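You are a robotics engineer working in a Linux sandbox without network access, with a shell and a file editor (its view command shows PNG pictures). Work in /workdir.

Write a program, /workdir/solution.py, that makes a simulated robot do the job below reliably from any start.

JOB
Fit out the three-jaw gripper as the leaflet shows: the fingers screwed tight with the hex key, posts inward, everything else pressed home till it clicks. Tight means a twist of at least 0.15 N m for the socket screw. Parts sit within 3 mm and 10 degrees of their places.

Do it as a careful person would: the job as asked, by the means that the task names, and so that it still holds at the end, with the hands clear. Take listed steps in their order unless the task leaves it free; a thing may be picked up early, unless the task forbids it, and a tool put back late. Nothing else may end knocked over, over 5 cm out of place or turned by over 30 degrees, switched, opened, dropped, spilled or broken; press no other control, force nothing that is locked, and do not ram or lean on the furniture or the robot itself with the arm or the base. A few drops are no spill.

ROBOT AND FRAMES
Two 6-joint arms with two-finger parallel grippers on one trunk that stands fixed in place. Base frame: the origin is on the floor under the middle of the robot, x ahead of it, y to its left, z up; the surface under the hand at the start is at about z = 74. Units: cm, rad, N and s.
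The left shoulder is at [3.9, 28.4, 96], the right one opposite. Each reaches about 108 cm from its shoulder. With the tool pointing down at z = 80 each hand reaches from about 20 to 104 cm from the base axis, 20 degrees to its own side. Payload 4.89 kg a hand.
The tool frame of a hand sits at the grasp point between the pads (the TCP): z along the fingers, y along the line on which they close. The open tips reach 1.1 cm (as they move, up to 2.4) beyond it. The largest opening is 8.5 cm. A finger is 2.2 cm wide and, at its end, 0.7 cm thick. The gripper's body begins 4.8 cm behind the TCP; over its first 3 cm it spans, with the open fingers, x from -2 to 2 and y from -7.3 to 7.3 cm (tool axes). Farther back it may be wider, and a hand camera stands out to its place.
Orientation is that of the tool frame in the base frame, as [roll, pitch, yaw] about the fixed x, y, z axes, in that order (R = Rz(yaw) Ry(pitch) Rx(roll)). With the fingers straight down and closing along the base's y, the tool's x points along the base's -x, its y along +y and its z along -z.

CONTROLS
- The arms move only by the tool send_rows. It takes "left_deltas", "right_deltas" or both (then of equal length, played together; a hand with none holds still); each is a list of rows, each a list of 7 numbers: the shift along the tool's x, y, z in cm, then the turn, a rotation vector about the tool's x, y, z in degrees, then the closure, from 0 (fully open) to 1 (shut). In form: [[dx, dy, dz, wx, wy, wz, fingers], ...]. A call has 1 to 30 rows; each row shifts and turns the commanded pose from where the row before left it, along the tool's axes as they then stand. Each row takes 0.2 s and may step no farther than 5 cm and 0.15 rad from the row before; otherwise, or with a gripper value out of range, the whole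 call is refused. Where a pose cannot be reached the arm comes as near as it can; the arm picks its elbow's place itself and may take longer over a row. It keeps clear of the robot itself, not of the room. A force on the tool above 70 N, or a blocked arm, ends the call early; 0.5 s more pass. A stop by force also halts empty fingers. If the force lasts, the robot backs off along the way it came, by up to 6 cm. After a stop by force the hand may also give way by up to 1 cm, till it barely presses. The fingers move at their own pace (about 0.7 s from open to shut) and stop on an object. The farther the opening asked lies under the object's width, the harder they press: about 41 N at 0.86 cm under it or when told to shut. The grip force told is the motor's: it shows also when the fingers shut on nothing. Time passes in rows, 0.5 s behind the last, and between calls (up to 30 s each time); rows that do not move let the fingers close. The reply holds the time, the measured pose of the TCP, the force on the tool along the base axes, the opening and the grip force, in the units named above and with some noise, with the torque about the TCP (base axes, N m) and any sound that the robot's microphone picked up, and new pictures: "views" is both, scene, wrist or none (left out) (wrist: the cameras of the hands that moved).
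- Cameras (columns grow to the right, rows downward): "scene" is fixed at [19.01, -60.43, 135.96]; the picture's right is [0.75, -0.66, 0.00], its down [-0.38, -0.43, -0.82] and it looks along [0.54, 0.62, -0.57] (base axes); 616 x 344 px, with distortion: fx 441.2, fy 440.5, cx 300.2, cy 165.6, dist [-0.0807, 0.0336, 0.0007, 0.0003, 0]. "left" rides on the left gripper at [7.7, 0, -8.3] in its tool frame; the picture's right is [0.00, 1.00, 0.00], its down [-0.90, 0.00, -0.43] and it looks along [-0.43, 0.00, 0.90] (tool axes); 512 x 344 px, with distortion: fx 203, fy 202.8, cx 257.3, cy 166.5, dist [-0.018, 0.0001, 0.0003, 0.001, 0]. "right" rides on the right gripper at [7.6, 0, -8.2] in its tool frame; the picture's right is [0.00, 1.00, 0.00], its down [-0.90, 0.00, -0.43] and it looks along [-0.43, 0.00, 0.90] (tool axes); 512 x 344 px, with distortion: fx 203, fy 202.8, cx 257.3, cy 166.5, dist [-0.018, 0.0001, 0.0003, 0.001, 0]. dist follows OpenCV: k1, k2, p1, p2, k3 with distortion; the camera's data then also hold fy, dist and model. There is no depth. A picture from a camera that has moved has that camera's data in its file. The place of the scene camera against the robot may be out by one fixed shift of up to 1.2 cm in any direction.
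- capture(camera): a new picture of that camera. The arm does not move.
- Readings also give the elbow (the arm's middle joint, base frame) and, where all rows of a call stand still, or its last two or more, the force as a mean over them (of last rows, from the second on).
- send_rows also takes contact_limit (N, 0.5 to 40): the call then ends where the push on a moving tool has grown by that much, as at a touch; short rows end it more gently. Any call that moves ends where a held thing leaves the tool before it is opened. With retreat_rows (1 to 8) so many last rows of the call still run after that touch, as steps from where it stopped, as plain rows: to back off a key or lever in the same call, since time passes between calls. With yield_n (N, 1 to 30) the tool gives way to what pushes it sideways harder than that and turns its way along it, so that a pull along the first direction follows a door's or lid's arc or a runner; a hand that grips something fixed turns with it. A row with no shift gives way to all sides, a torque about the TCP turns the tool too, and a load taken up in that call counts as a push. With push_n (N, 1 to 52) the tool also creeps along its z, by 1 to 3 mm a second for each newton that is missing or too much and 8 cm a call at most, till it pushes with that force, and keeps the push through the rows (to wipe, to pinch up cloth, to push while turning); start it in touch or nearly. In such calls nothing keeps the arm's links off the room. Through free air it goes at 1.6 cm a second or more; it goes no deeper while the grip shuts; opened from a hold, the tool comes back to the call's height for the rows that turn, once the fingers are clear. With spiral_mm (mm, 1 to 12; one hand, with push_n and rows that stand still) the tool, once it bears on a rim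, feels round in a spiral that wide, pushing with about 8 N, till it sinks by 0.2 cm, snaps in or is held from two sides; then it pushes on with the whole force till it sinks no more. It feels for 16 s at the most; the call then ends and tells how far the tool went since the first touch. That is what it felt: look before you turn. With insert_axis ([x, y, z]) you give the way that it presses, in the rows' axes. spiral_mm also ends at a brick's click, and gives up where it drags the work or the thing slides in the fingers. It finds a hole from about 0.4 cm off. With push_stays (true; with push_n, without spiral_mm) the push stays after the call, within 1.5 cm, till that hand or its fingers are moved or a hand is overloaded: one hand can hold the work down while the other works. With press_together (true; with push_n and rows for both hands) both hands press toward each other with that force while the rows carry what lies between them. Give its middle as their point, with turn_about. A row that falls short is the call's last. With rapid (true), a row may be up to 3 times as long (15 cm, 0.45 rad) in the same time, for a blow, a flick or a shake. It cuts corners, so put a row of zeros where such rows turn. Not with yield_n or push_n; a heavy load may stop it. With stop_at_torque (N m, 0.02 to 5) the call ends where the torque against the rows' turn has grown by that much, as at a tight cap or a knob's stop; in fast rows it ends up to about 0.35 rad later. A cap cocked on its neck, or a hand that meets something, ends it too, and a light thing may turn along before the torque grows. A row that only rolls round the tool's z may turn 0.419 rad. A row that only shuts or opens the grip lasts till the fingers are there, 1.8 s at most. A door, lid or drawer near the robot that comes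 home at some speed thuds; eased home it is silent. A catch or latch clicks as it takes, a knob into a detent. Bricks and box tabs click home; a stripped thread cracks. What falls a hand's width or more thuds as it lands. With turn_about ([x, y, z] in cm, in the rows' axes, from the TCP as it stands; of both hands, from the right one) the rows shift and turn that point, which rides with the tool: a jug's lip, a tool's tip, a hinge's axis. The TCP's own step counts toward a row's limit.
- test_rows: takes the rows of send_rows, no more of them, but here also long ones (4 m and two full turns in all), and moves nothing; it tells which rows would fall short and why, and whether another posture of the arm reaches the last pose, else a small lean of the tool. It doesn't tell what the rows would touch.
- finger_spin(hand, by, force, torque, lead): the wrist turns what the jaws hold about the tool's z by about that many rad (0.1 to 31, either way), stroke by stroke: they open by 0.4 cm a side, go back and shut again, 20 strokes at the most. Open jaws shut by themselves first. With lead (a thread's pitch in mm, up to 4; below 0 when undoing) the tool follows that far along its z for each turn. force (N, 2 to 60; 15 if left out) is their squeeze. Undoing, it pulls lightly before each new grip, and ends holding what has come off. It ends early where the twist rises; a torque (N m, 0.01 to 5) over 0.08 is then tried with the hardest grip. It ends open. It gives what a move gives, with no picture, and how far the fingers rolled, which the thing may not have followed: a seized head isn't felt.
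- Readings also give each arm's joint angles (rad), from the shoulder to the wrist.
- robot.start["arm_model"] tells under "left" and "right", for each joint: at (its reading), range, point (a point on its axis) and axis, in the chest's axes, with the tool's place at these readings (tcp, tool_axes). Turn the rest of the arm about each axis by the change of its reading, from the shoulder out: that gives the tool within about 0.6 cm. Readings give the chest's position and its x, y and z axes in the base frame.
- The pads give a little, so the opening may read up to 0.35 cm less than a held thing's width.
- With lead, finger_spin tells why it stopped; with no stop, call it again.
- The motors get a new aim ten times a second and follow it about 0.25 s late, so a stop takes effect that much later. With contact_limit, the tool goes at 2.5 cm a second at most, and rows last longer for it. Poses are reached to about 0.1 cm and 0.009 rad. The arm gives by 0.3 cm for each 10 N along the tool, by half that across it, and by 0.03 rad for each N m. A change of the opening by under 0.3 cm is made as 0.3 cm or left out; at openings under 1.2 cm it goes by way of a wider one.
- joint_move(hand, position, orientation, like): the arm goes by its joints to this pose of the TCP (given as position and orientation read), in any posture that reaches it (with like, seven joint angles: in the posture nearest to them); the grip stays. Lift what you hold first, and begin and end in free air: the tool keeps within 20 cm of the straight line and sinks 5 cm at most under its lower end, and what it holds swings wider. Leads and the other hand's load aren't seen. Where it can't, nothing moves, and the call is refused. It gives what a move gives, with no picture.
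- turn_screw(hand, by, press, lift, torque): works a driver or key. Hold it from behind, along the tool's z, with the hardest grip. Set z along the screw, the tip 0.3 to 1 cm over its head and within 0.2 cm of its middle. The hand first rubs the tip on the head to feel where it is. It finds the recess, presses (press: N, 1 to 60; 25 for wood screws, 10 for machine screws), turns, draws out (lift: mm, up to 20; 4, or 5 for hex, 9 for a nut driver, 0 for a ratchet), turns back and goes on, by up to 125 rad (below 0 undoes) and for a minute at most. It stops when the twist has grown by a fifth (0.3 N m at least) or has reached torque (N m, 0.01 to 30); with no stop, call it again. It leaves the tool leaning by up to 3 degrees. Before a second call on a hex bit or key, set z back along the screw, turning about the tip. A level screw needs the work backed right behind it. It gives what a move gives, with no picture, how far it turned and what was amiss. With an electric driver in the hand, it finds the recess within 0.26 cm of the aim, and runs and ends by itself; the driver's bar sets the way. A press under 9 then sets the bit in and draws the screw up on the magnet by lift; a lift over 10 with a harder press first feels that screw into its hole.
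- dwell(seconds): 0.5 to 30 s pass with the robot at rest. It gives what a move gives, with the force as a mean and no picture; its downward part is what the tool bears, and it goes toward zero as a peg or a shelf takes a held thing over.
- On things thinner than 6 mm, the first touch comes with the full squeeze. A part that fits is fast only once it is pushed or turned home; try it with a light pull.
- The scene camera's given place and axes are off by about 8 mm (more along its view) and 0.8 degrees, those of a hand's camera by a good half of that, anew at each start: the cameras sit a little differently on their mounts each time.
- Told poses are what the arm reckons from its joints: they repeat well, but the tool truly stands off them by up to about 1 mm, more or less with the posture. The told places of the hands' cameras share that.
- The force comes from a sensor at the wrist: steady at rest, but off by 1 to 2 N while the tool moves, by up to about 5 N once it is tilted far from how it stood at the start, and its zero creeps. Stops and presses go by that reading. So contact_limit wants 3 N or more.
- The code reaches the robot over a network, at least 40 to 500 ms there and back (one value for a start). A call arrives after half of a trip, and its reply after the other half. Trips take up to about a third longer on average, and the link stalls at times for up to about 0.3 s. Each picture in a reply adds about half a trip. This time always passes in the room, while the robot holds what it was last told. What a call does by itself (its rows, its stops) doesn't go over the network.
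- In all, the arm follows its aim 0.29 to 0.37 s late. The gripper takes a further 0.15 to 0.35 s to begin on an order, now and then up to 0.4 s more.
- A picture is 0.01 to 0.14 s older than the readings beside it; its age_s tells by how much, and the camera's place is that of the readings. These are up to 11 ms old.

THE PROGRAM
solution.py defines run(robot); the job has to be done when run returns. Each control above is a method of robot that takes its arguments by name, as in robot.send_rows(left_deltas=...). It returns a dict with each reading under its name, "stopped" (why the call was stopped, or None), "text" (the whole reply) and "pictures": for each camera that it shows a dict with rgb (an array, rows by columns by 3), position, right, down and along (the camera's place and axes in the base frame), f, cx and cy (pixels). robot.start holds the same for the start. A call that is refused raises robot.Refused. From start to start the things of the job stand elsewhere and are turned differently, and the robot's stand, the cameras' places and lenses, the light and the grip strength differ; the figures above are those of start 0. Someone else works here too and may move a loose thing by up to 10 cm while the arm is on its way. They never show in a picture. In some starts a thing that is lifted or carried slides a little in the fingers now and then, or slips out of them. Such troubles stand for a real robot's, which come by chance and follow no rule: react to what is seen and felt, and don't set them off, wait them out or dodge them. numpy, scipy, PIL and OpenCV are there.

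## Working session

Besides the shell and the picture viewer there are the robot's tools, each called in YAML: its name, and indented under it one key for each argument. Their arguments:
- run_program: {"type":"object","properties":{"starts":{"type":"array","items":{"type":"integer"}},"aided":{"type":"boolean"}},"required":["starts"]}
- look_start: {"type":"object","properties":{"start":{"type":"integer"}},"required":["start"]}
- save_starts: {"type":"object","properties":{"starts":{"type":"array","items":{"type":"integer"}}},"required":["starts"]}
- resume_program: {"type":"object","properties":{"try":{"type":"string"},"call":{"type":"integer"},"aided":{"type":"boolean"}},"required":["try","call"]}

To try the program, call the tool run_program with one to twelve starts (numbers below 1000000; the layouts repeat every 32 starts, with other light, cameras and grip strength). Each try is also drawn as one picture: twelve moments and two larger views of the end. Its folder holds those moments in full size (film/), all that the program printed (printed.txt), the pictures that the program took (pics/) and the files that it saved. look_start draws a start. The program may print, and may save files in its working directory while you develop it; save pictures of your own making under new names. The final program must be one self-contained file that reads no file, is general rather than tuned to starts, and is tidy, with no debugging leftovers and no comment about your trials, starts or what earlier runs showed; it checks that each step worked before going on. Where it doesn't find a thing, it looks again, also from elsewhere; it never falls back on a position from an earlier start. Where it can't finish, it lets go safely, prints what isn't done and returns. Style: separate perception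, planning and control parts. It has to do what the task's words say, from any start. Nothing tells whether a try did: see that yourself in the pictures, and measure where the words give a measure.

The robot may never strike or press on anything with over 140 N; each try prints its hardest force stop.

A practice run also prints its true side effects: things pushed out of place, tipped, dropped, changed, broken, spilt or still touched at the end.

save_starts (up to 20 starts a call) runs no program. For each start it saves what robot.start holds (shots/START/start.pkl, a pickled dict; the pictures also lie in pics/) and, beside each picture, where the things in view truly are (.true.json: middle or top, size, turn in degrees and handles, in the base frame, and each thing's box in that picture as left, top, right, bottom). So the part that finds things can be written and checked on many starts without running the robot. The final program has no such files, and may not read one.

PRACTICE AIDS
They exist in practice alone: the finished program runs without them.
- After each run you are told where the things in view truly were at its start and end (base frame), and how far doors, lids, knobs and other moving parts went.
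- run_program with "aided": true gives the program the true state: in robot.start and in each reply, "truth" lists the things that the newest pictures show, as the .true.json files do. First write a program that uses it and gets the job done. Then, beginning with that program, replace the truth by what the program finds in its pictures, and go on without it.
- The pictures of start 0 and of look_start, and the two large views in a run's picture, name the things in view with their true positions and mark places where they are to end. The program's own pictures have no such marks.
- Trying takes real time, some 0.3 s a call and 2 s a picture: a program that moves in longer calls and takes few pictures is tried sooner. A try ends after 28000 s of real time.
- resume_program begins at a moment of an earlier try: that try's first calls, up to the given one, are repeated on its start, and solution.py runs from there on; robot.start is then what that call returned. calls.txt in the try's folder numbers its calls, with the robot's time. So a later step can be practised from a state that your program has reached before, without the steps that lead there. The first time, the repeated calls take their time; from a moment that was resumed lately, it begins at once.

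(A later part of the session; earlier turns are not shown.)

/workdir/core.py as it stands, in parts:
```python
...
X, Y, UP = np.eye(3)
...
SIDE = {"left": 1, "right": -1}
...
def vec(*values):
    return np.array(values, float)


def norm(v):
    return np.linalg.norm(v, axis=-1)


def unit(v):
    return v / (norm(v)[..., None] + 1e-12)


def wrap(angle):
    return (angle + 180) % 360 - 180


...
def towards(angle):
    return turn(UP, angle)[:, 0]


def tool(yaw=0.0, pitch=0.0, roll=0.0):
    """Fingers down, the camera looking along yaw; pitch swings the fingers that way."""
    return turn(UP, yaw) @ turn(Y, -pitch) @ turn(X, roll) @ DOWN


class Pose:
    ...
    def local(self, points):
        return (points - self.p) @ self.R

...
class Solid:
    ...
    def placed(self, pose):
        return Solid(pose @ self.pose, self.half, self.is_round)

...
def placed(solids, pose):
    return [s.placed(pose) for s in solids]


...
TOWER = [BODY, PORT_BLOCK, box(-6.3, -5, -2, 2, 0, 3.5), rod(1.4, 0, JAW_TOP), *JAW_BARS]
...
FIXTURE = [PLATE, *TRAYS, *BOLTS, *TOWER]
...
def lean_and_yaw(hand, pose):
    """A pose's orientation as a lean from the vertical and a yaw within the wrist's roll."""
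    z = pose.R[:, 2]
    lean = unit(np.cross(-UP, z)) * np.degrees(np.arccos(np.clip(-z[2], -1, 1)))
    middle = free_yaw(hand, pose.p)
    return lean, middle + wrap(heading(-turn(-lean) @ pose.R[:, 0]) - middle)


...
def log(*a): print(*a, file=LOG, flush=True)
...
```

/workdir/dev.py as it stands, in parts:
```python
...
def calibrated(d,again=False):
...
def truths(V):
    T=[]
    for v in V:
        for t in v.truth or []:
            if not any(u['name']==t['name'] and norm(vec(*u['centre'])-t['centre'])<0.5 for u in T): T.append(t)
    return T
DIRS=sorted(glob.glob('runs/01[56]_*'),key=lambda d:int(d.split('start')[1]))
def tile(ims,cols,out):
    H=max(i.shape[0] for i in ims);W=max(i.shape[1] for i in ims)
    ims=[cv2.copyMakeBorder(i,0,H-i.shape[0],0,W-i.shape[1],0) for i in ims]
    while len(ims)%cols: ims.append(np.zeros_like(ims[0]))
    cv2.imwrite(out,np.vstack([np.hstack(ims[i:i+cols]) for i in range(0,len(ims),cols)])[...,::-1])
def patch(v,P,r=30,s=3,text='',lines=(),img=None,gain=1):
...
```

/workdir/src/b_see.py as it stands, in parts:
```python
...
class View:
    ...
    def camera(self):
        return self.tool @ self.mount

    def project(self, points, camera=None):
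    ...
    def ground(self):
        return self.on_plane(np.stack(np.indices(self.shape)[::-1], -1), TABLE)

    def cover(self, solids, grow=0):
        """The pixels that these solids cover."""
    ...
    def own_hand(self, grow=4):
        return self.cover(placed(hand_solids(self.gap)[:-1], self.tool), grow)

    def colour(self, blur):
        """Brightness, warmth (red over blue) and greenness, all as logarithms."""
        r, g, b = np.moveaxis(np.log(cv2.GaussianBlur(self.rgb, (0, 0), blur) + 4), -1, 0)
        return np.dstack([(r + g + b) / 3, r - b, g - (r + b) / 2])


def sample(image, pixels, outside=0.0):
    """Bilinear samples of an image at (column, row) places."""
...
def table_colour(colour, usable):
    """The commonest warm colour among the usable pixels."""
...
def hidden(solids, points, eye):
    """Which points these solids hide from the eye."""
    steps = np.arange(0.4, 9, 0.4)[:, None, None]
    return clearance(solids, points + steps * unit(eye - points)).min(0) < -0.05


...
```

```bash
cd /workdir && cat > t_close.py <<'E'
from dev import *
K={}
for d in DIRS:
    V,F,M,OK=calibrated(d); T=truths(V)
    for v in V:
        if v.tag.startswith('close'):
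            n=v.tag[6:]; t=min([t for t in T if t['name']==n],key=lambda t:norm(vec(*t['centre'][:2])-v.tool.p[:2]))
            K.setdefault(n.split()[-1],[]).append(patch(v,t['centre'],r=26,s=3,text=f"{d.split('start')[1]} {t['tilt']} {wrap(t['yaw']-lean_and_yaw(v.hand,v.tool)[1]):.0f}"))
tile(K['pin'],12,'v/m.png'); tile(K['screw'],12,'v/m2.png'); tile(K['coupling']+K['pusher'],12,'v/m3.png')
E
python3 t_close.py
```

```text
(no output)
```

View /workdir/v/m.png

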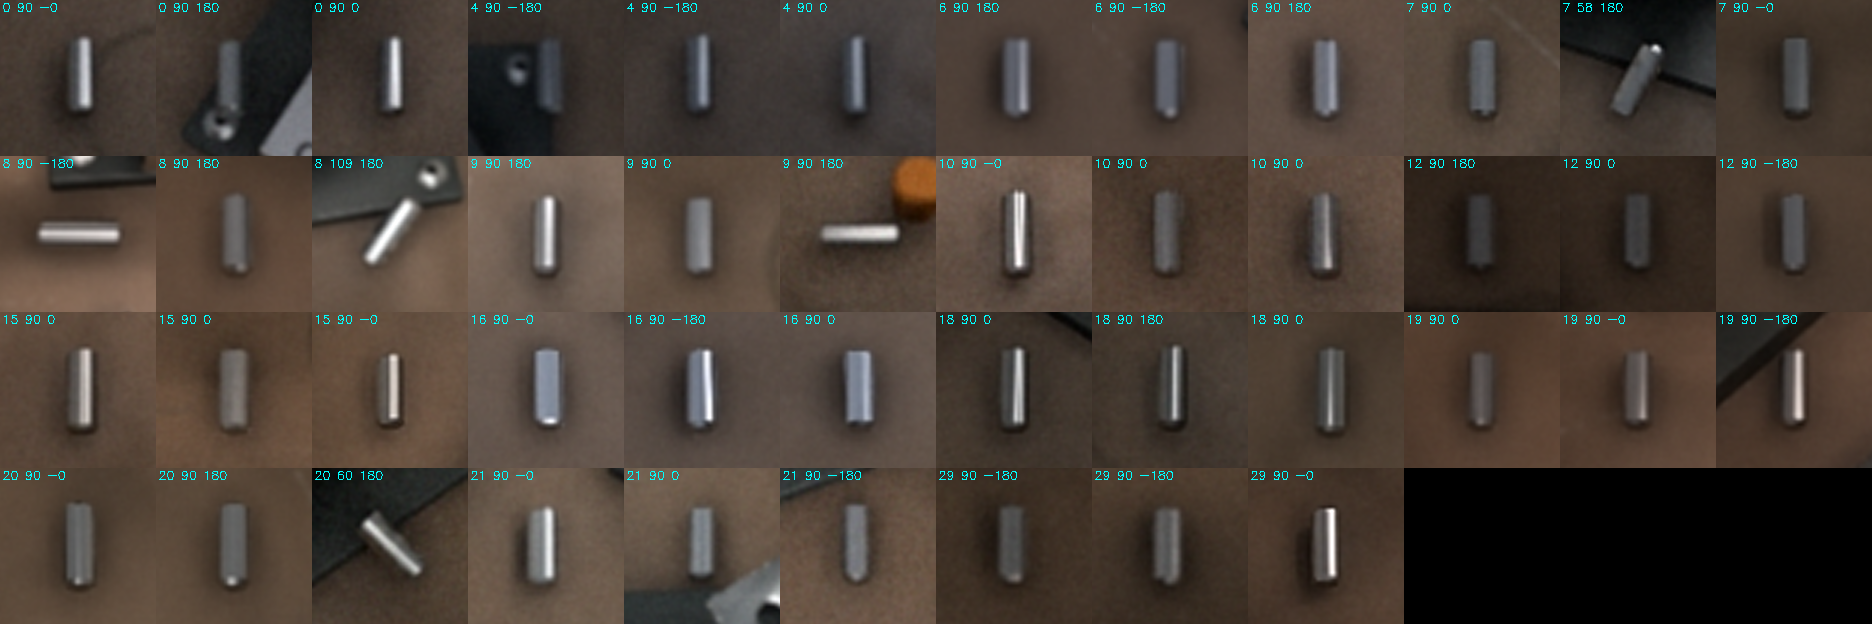

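View /workdir/v/m2.png

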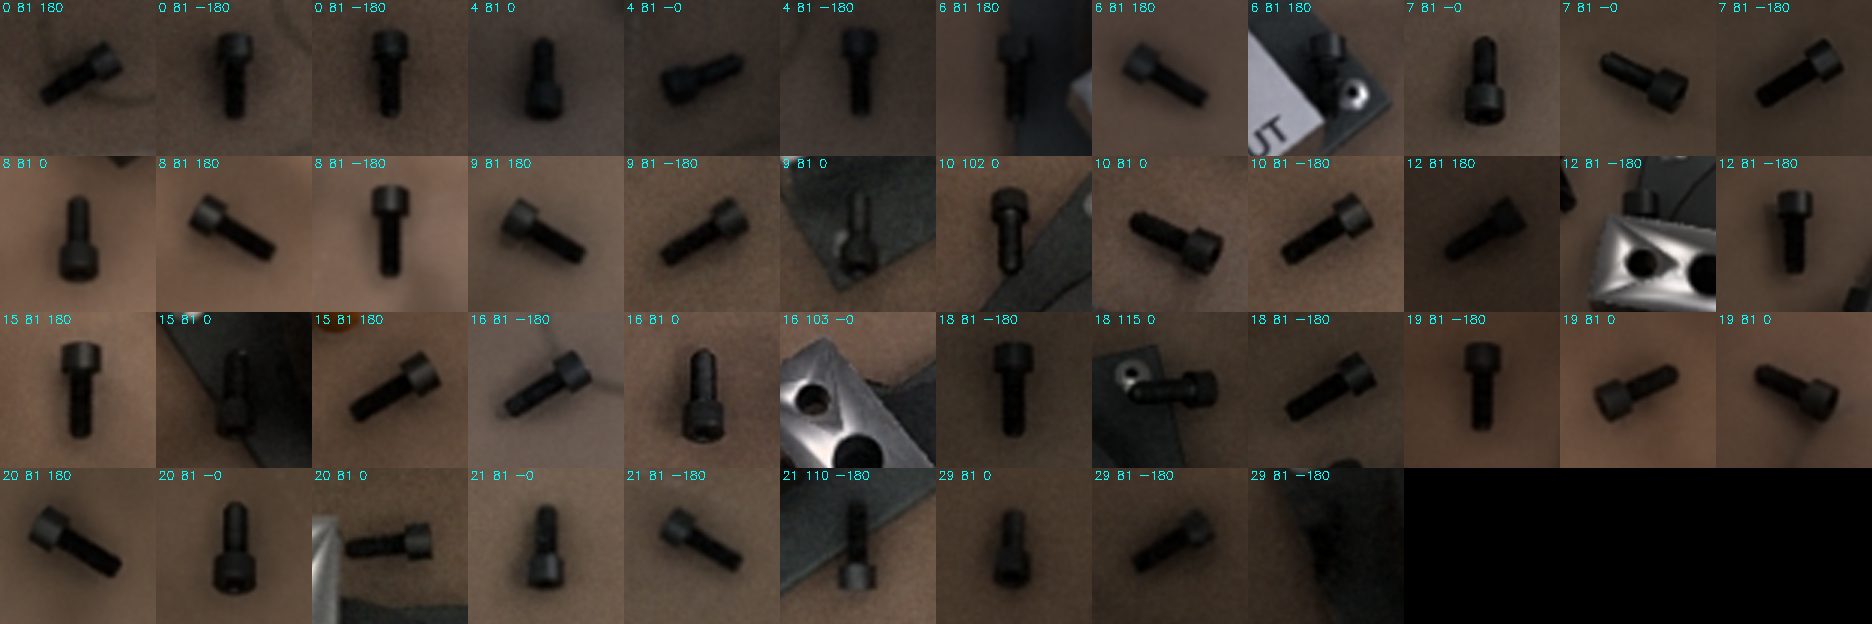

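View /workdir/v/m3.png

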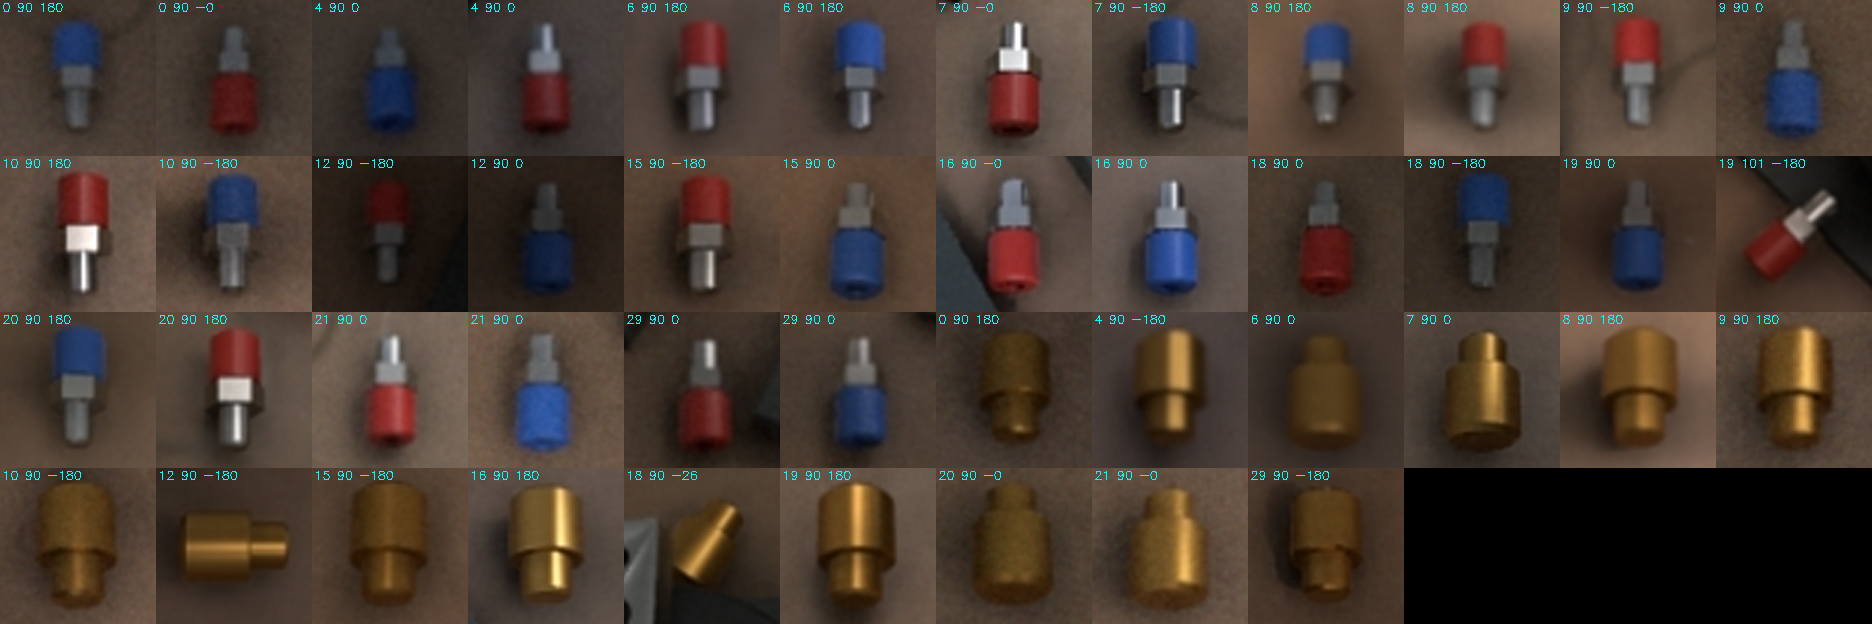

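```bash
cd /workdir && cat > t_hard.py <<'E'
from dev import *
ims=[]
for d in DIRS:
    V,F,M,OK=calibrated(d); T=truths(V)
    for t in T:
        if 'screw' in t['name'] and 'holder' not in t['name'] and t['centre'][2]>74.7:
            P=vec(*t['centre']); c=[]
            for v in V:
                u=v.project(P); dist=norm(v.camera.p-P)
                if 15<u[0]<497 and 15<u[1]<330 and not v.own_hand()[int(u[1]),int(u[0])]:
                    hid=hidden(placed(TOWER,F[v.hand]),P[None],v.camera.p)[0]
                    c.append((hid,dist,v))
            c.sort(key=lambda x:x[:2]); row=[]
            for hid,dist,v in c[:6]:
                g=np.log(cv2.GaussianBlur(v.rgb,(0,0),0.6)+3); u=v.project(P); m=np.median(g[max(0,int(u[1])-10):int(u[1])+10,max(0,int(u[0])-10):int(u[0])+10])
                r=3*203/v.camera.local(P)[2]
                row.append(patch(v,P,r=r,s=75/r,img=(g-m)*110+110,text=f"{d.split('start')[1]} {v.tag[:3]} {np.exp(m)-3:.0f} {F[v.hand].local(P)[:2].round(1)}"))
            while len(row)<6: row.append(row[0]*0)
            ims+=row
tile(ims,12,'v/m.png')
E
python3 t_hard.py
```

```text
(no output)
```

View /workdir/v/m.png

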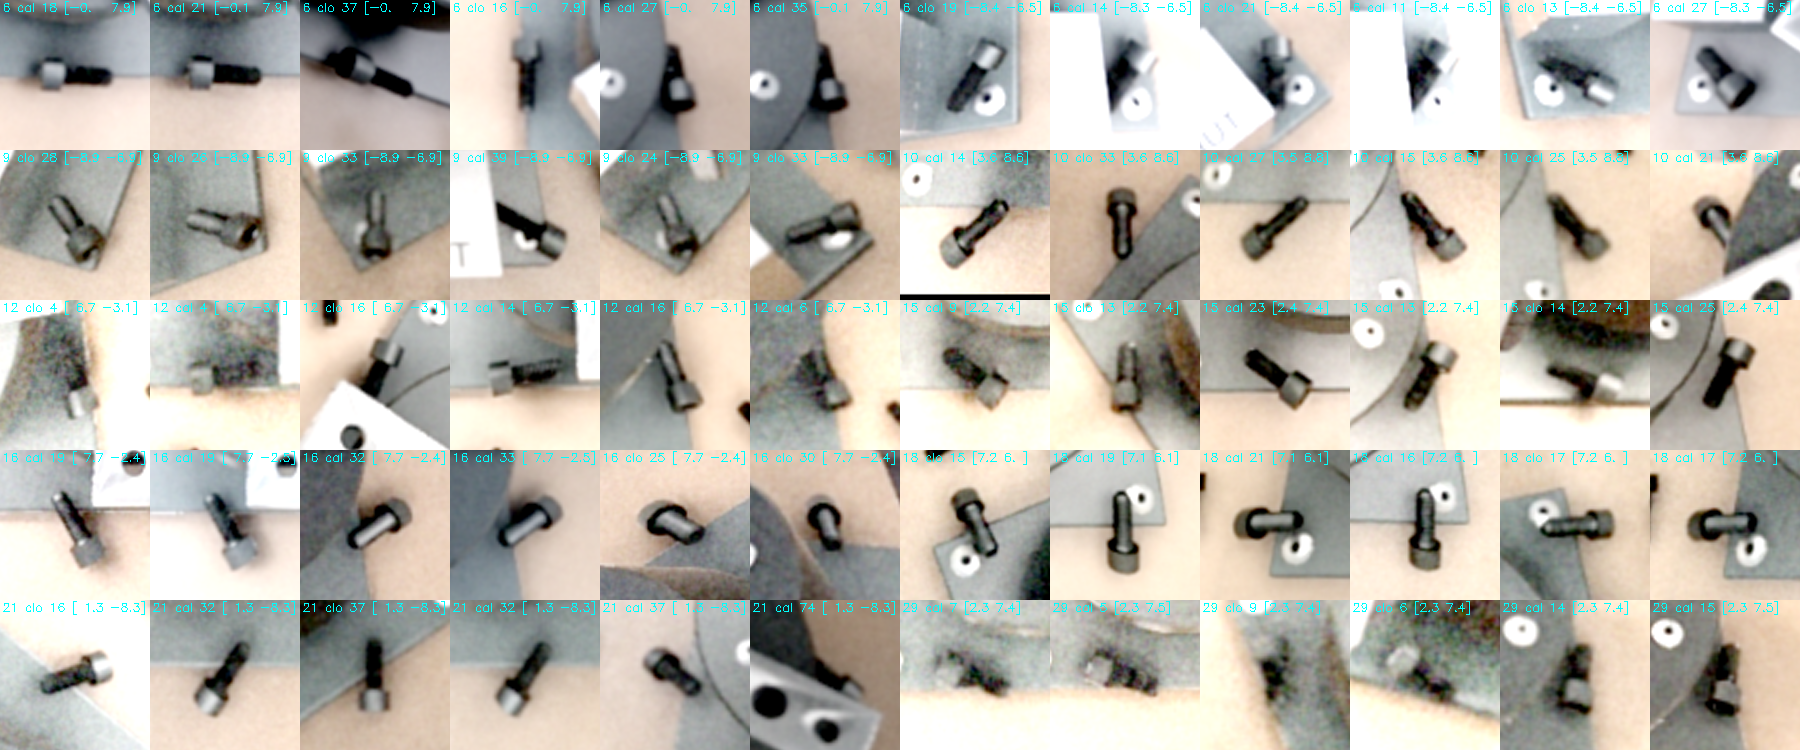

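```bash
cd /workdir && cat > t_close2.py <<'E'
from dev import *
K={}
for d in DIRS:
    V,F,M,OK=calibrated(d); T=truths(V)
    for v in V:
        if v.tag.startswith('close'):
            n=v.tag[6:]; t=min([t for t in T if t['name']==n],key=lambda t:norm(vec(*t['centre'][:2])-v.tool.p[:2]))
            k=n.split()[-1]; r={'finger':45,'pad':26,'key':70}.get(k,26)
            K.setdefault(k,[]).append(patch(v,t['centre'],r=r,s=90/r,text=f"{d.split('start')[1]} {wrap(t['yaw']-lean_and_yaw(v.hand,v.tool)[1]):.0f}"))
tile(K['finger'][:30]+K['pad'][::3][:10]+K['key'][:10],10,'v/m.png')
E
python3 t_close2.py
```

```text
(no output)
```

View /workdir/v/m.png

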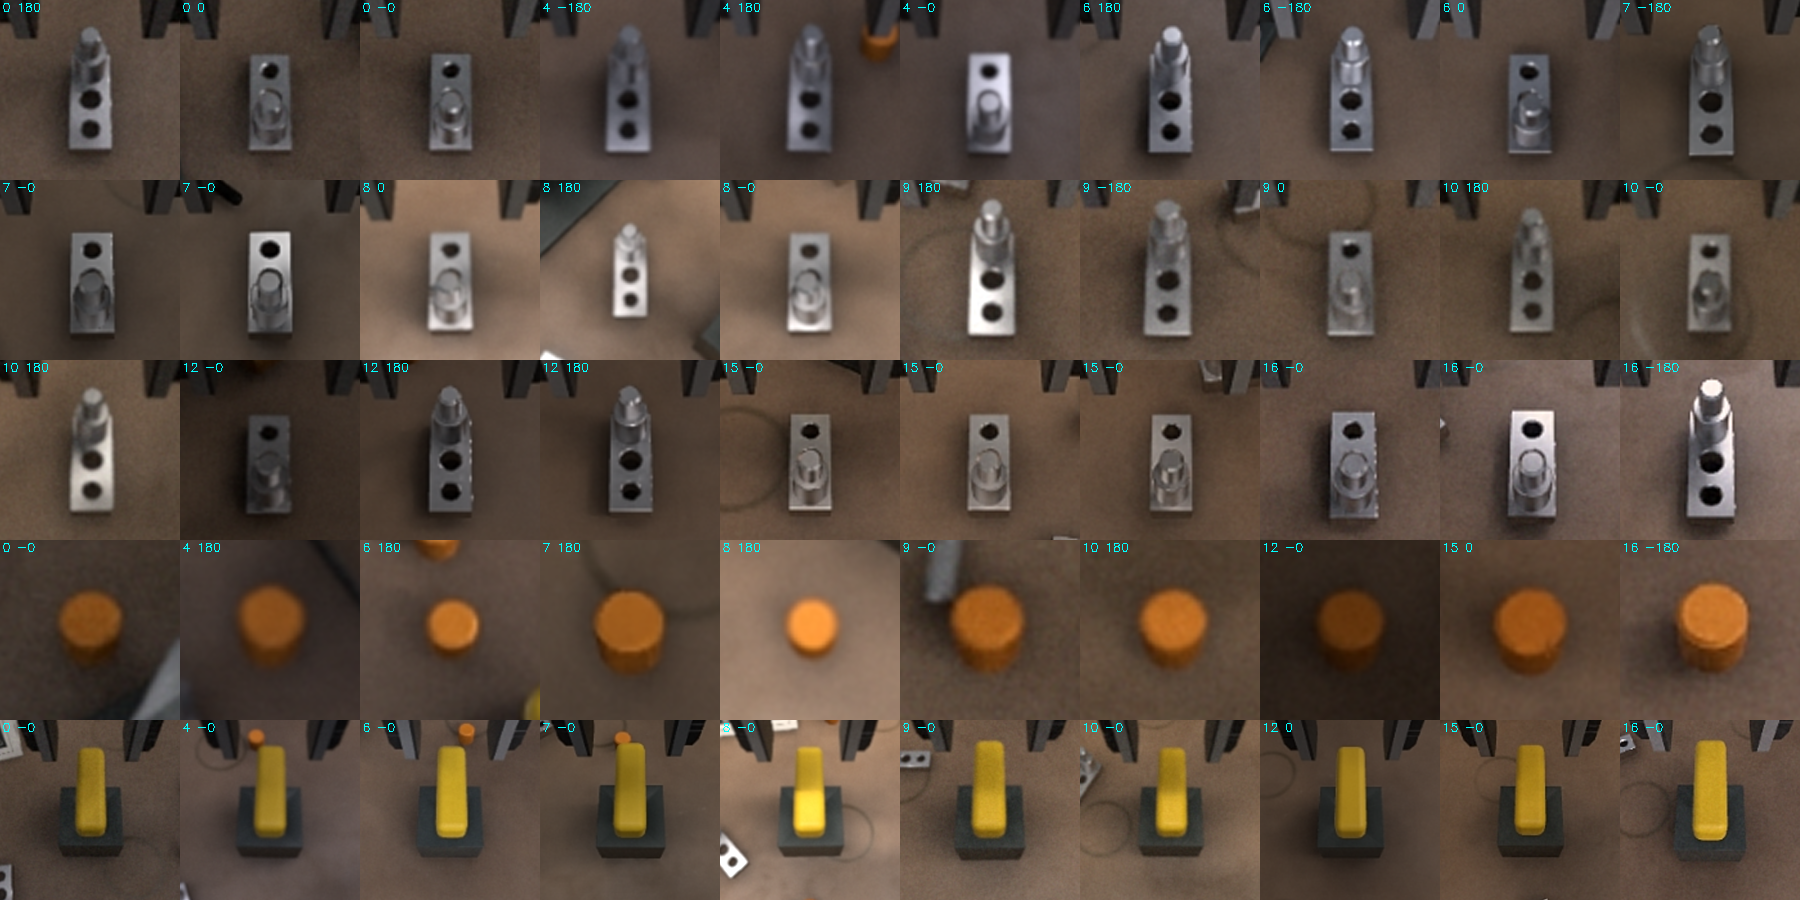

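```bash
cd /workdir && cat > t_col.py <<'E'
from dev import *
S={}
for d in DIRS:
    V,F,M,OK=calibrated(d); T=truths(V)
    for v in V:
        if v.tag.startswith('close'):
            n=v.tag[6:]; t=min([t for t in T if t['name']==n],key=lambda t:norm(vec(*t['centre'][:2])-v.tool.p[:2]))
            if t['centre'][2]>74.85 and t['tilt']>5 and 'pusher' not in n: continue
            c=v.colour(0.7); g=v.ground(); P=vec(*t['centre']); r=norm(g[...,:2]-P[:2])
            tab=table_colour(c,(r<9)&~v.own_hand()&~v.cover(placed(FIXTURE,F[v.hand])))
            k=n.split()[0]+n.split()[-1]; a=towards(t['yaw'])
            Q={'key':[P+UP*5+a*x for x in(-2,0,2)],'finger':[P+UP*-1.15+a*2.4,P-UP*1.15+a*.8+np.cross(UP,a)*.7,P+UP*2.3-a*1.7],'coupling':[P-a*1.1+UP*.7+np.cross(UP,a)*x for x in (-.4,0,.4)]}.get(n.split()[-1],[P+UP*.4+np.cross(UP,a)*x for x in (-.25,0,.25)])
            if n.split()[-1]=='pad': Q=[P+UP*.9,P+UP*-.4+unit((v.camera.p-P)*vec(1,1,0))*.9]
            for x in sample(c,v.project(np.array(Q))): S.setdefault(k,[]).append(np.r_[x-tab,x])
            S.setdefault('table',[]).append(np.r_[tab,tab])
            m=(r<5)&(r>3.5)&~v.own_hand()&~v.cover(placed(FIXTURE,F[v.hand])); 
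            if 'pin' in n: S.setdefault('noise',[]).append(np.r_[[1.48*np.median(abs(c[m]-np.median(c[m],0)),0)]*2].ravel())
np.set_printoptions(precision=2,suppress=True,linewidth=200)
for k,a in S.items():
    a=np.array(a); print(k,len(a)); print('   ',*[f"{n} {np.percentile(a[:,j],[1,10,50,90,99])}" for j,n in enumerate(['dL','dW','dG'])])
E
python3 t_col.py
```

```text
socketscrew 105
    dL [-2.6  -2.25 -1.64 -1.07 -0.67] dW [-0.44 -0.36 -0.16  0.01  0.1 ] dG [-0.11 -0.03  0.01  0.06  0.16]
table 224
    dL [3.69 4.06 4.35 4.56 4.81] dW [0.19 0.27 0.38 0.48 0.53] dG [-0.05 -0.03 -0.01  0.01  0.01]
dowelpin 120
    dL [-0.19  0.07  0.35  0.78  1.12] dW [-0.47 -0.43 -0.37 -0.29 -0.22] dG [-0.02 -0.01 -0.    0.01  0.01]
noise 40
    dL [0.03 0.03 0.1  0.17 0.21] dW [0.01 0.01 0.02 0.04 0.05] dG [0.   0.01 0.01 0.01 0.01]
bluecoupling 45
    dL [-0.41 -0.28 -0.11  0.04  0.18] dW [-1.61 -1.55 -1.44 -1.31 -1.16] dG [-0.08 -0.05 -0.03 -0.01  0.01]
orangepad 90
    dL [-1.01 -0.76 -0.14  0.15  0.2 ] dW [0.53 0.83 1.13 1.32 1.44] dG [0.02 0.1  0.23 0.3  0.35]
redcoupling 42
    dL [-0.74 -0.6  -0.36 -0.06  0.1 ] dW [0.4  0.58 0.83 0.93 1.03] dG [-0.6  -0.55 -0.48 -0.39 -0.32]
gripperfinger 135
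    dL [0.05 0.21 0.42 0.81 1.02] dW [-0.46 -0.43 -0.36 -0.3  -0.27] dG [-0.01 -0.01 -0.    0.01  0.02]
brasspusher 45
    dL [-0.56 -0.37 -0.12  0.34  0.56] dW [0.51 0.6  0.68 0.76 0.81] dG [0.18 0.2  0.23 0.25 0.28]
tee-handlekey 45
    dL [-0.16 -0.11  0.18  0.32  0.37] dW [0.95 1.1  1.25 1.35 1.38] dG [0.5  0.51 0.6  0.65 0.66]
```

```bash
cd /workdir && cat > t_s.py <<'E'
from dev import *
ims=[]
for d in (DIRS[1],DIRS[10]):
    V,F,M,OK=calibrated(d)
    for h in SIDE: ims+=[v.rgb[::-1,::-1].astype('u1') for v in V if v.tag=='survey' and v.hand==h]
tile([cv2.resize(i,None,fx=.9,fy=.9) for i in ims],4,'v/m.png')
E
python3 t_s.py
```

```text
(no output)
```

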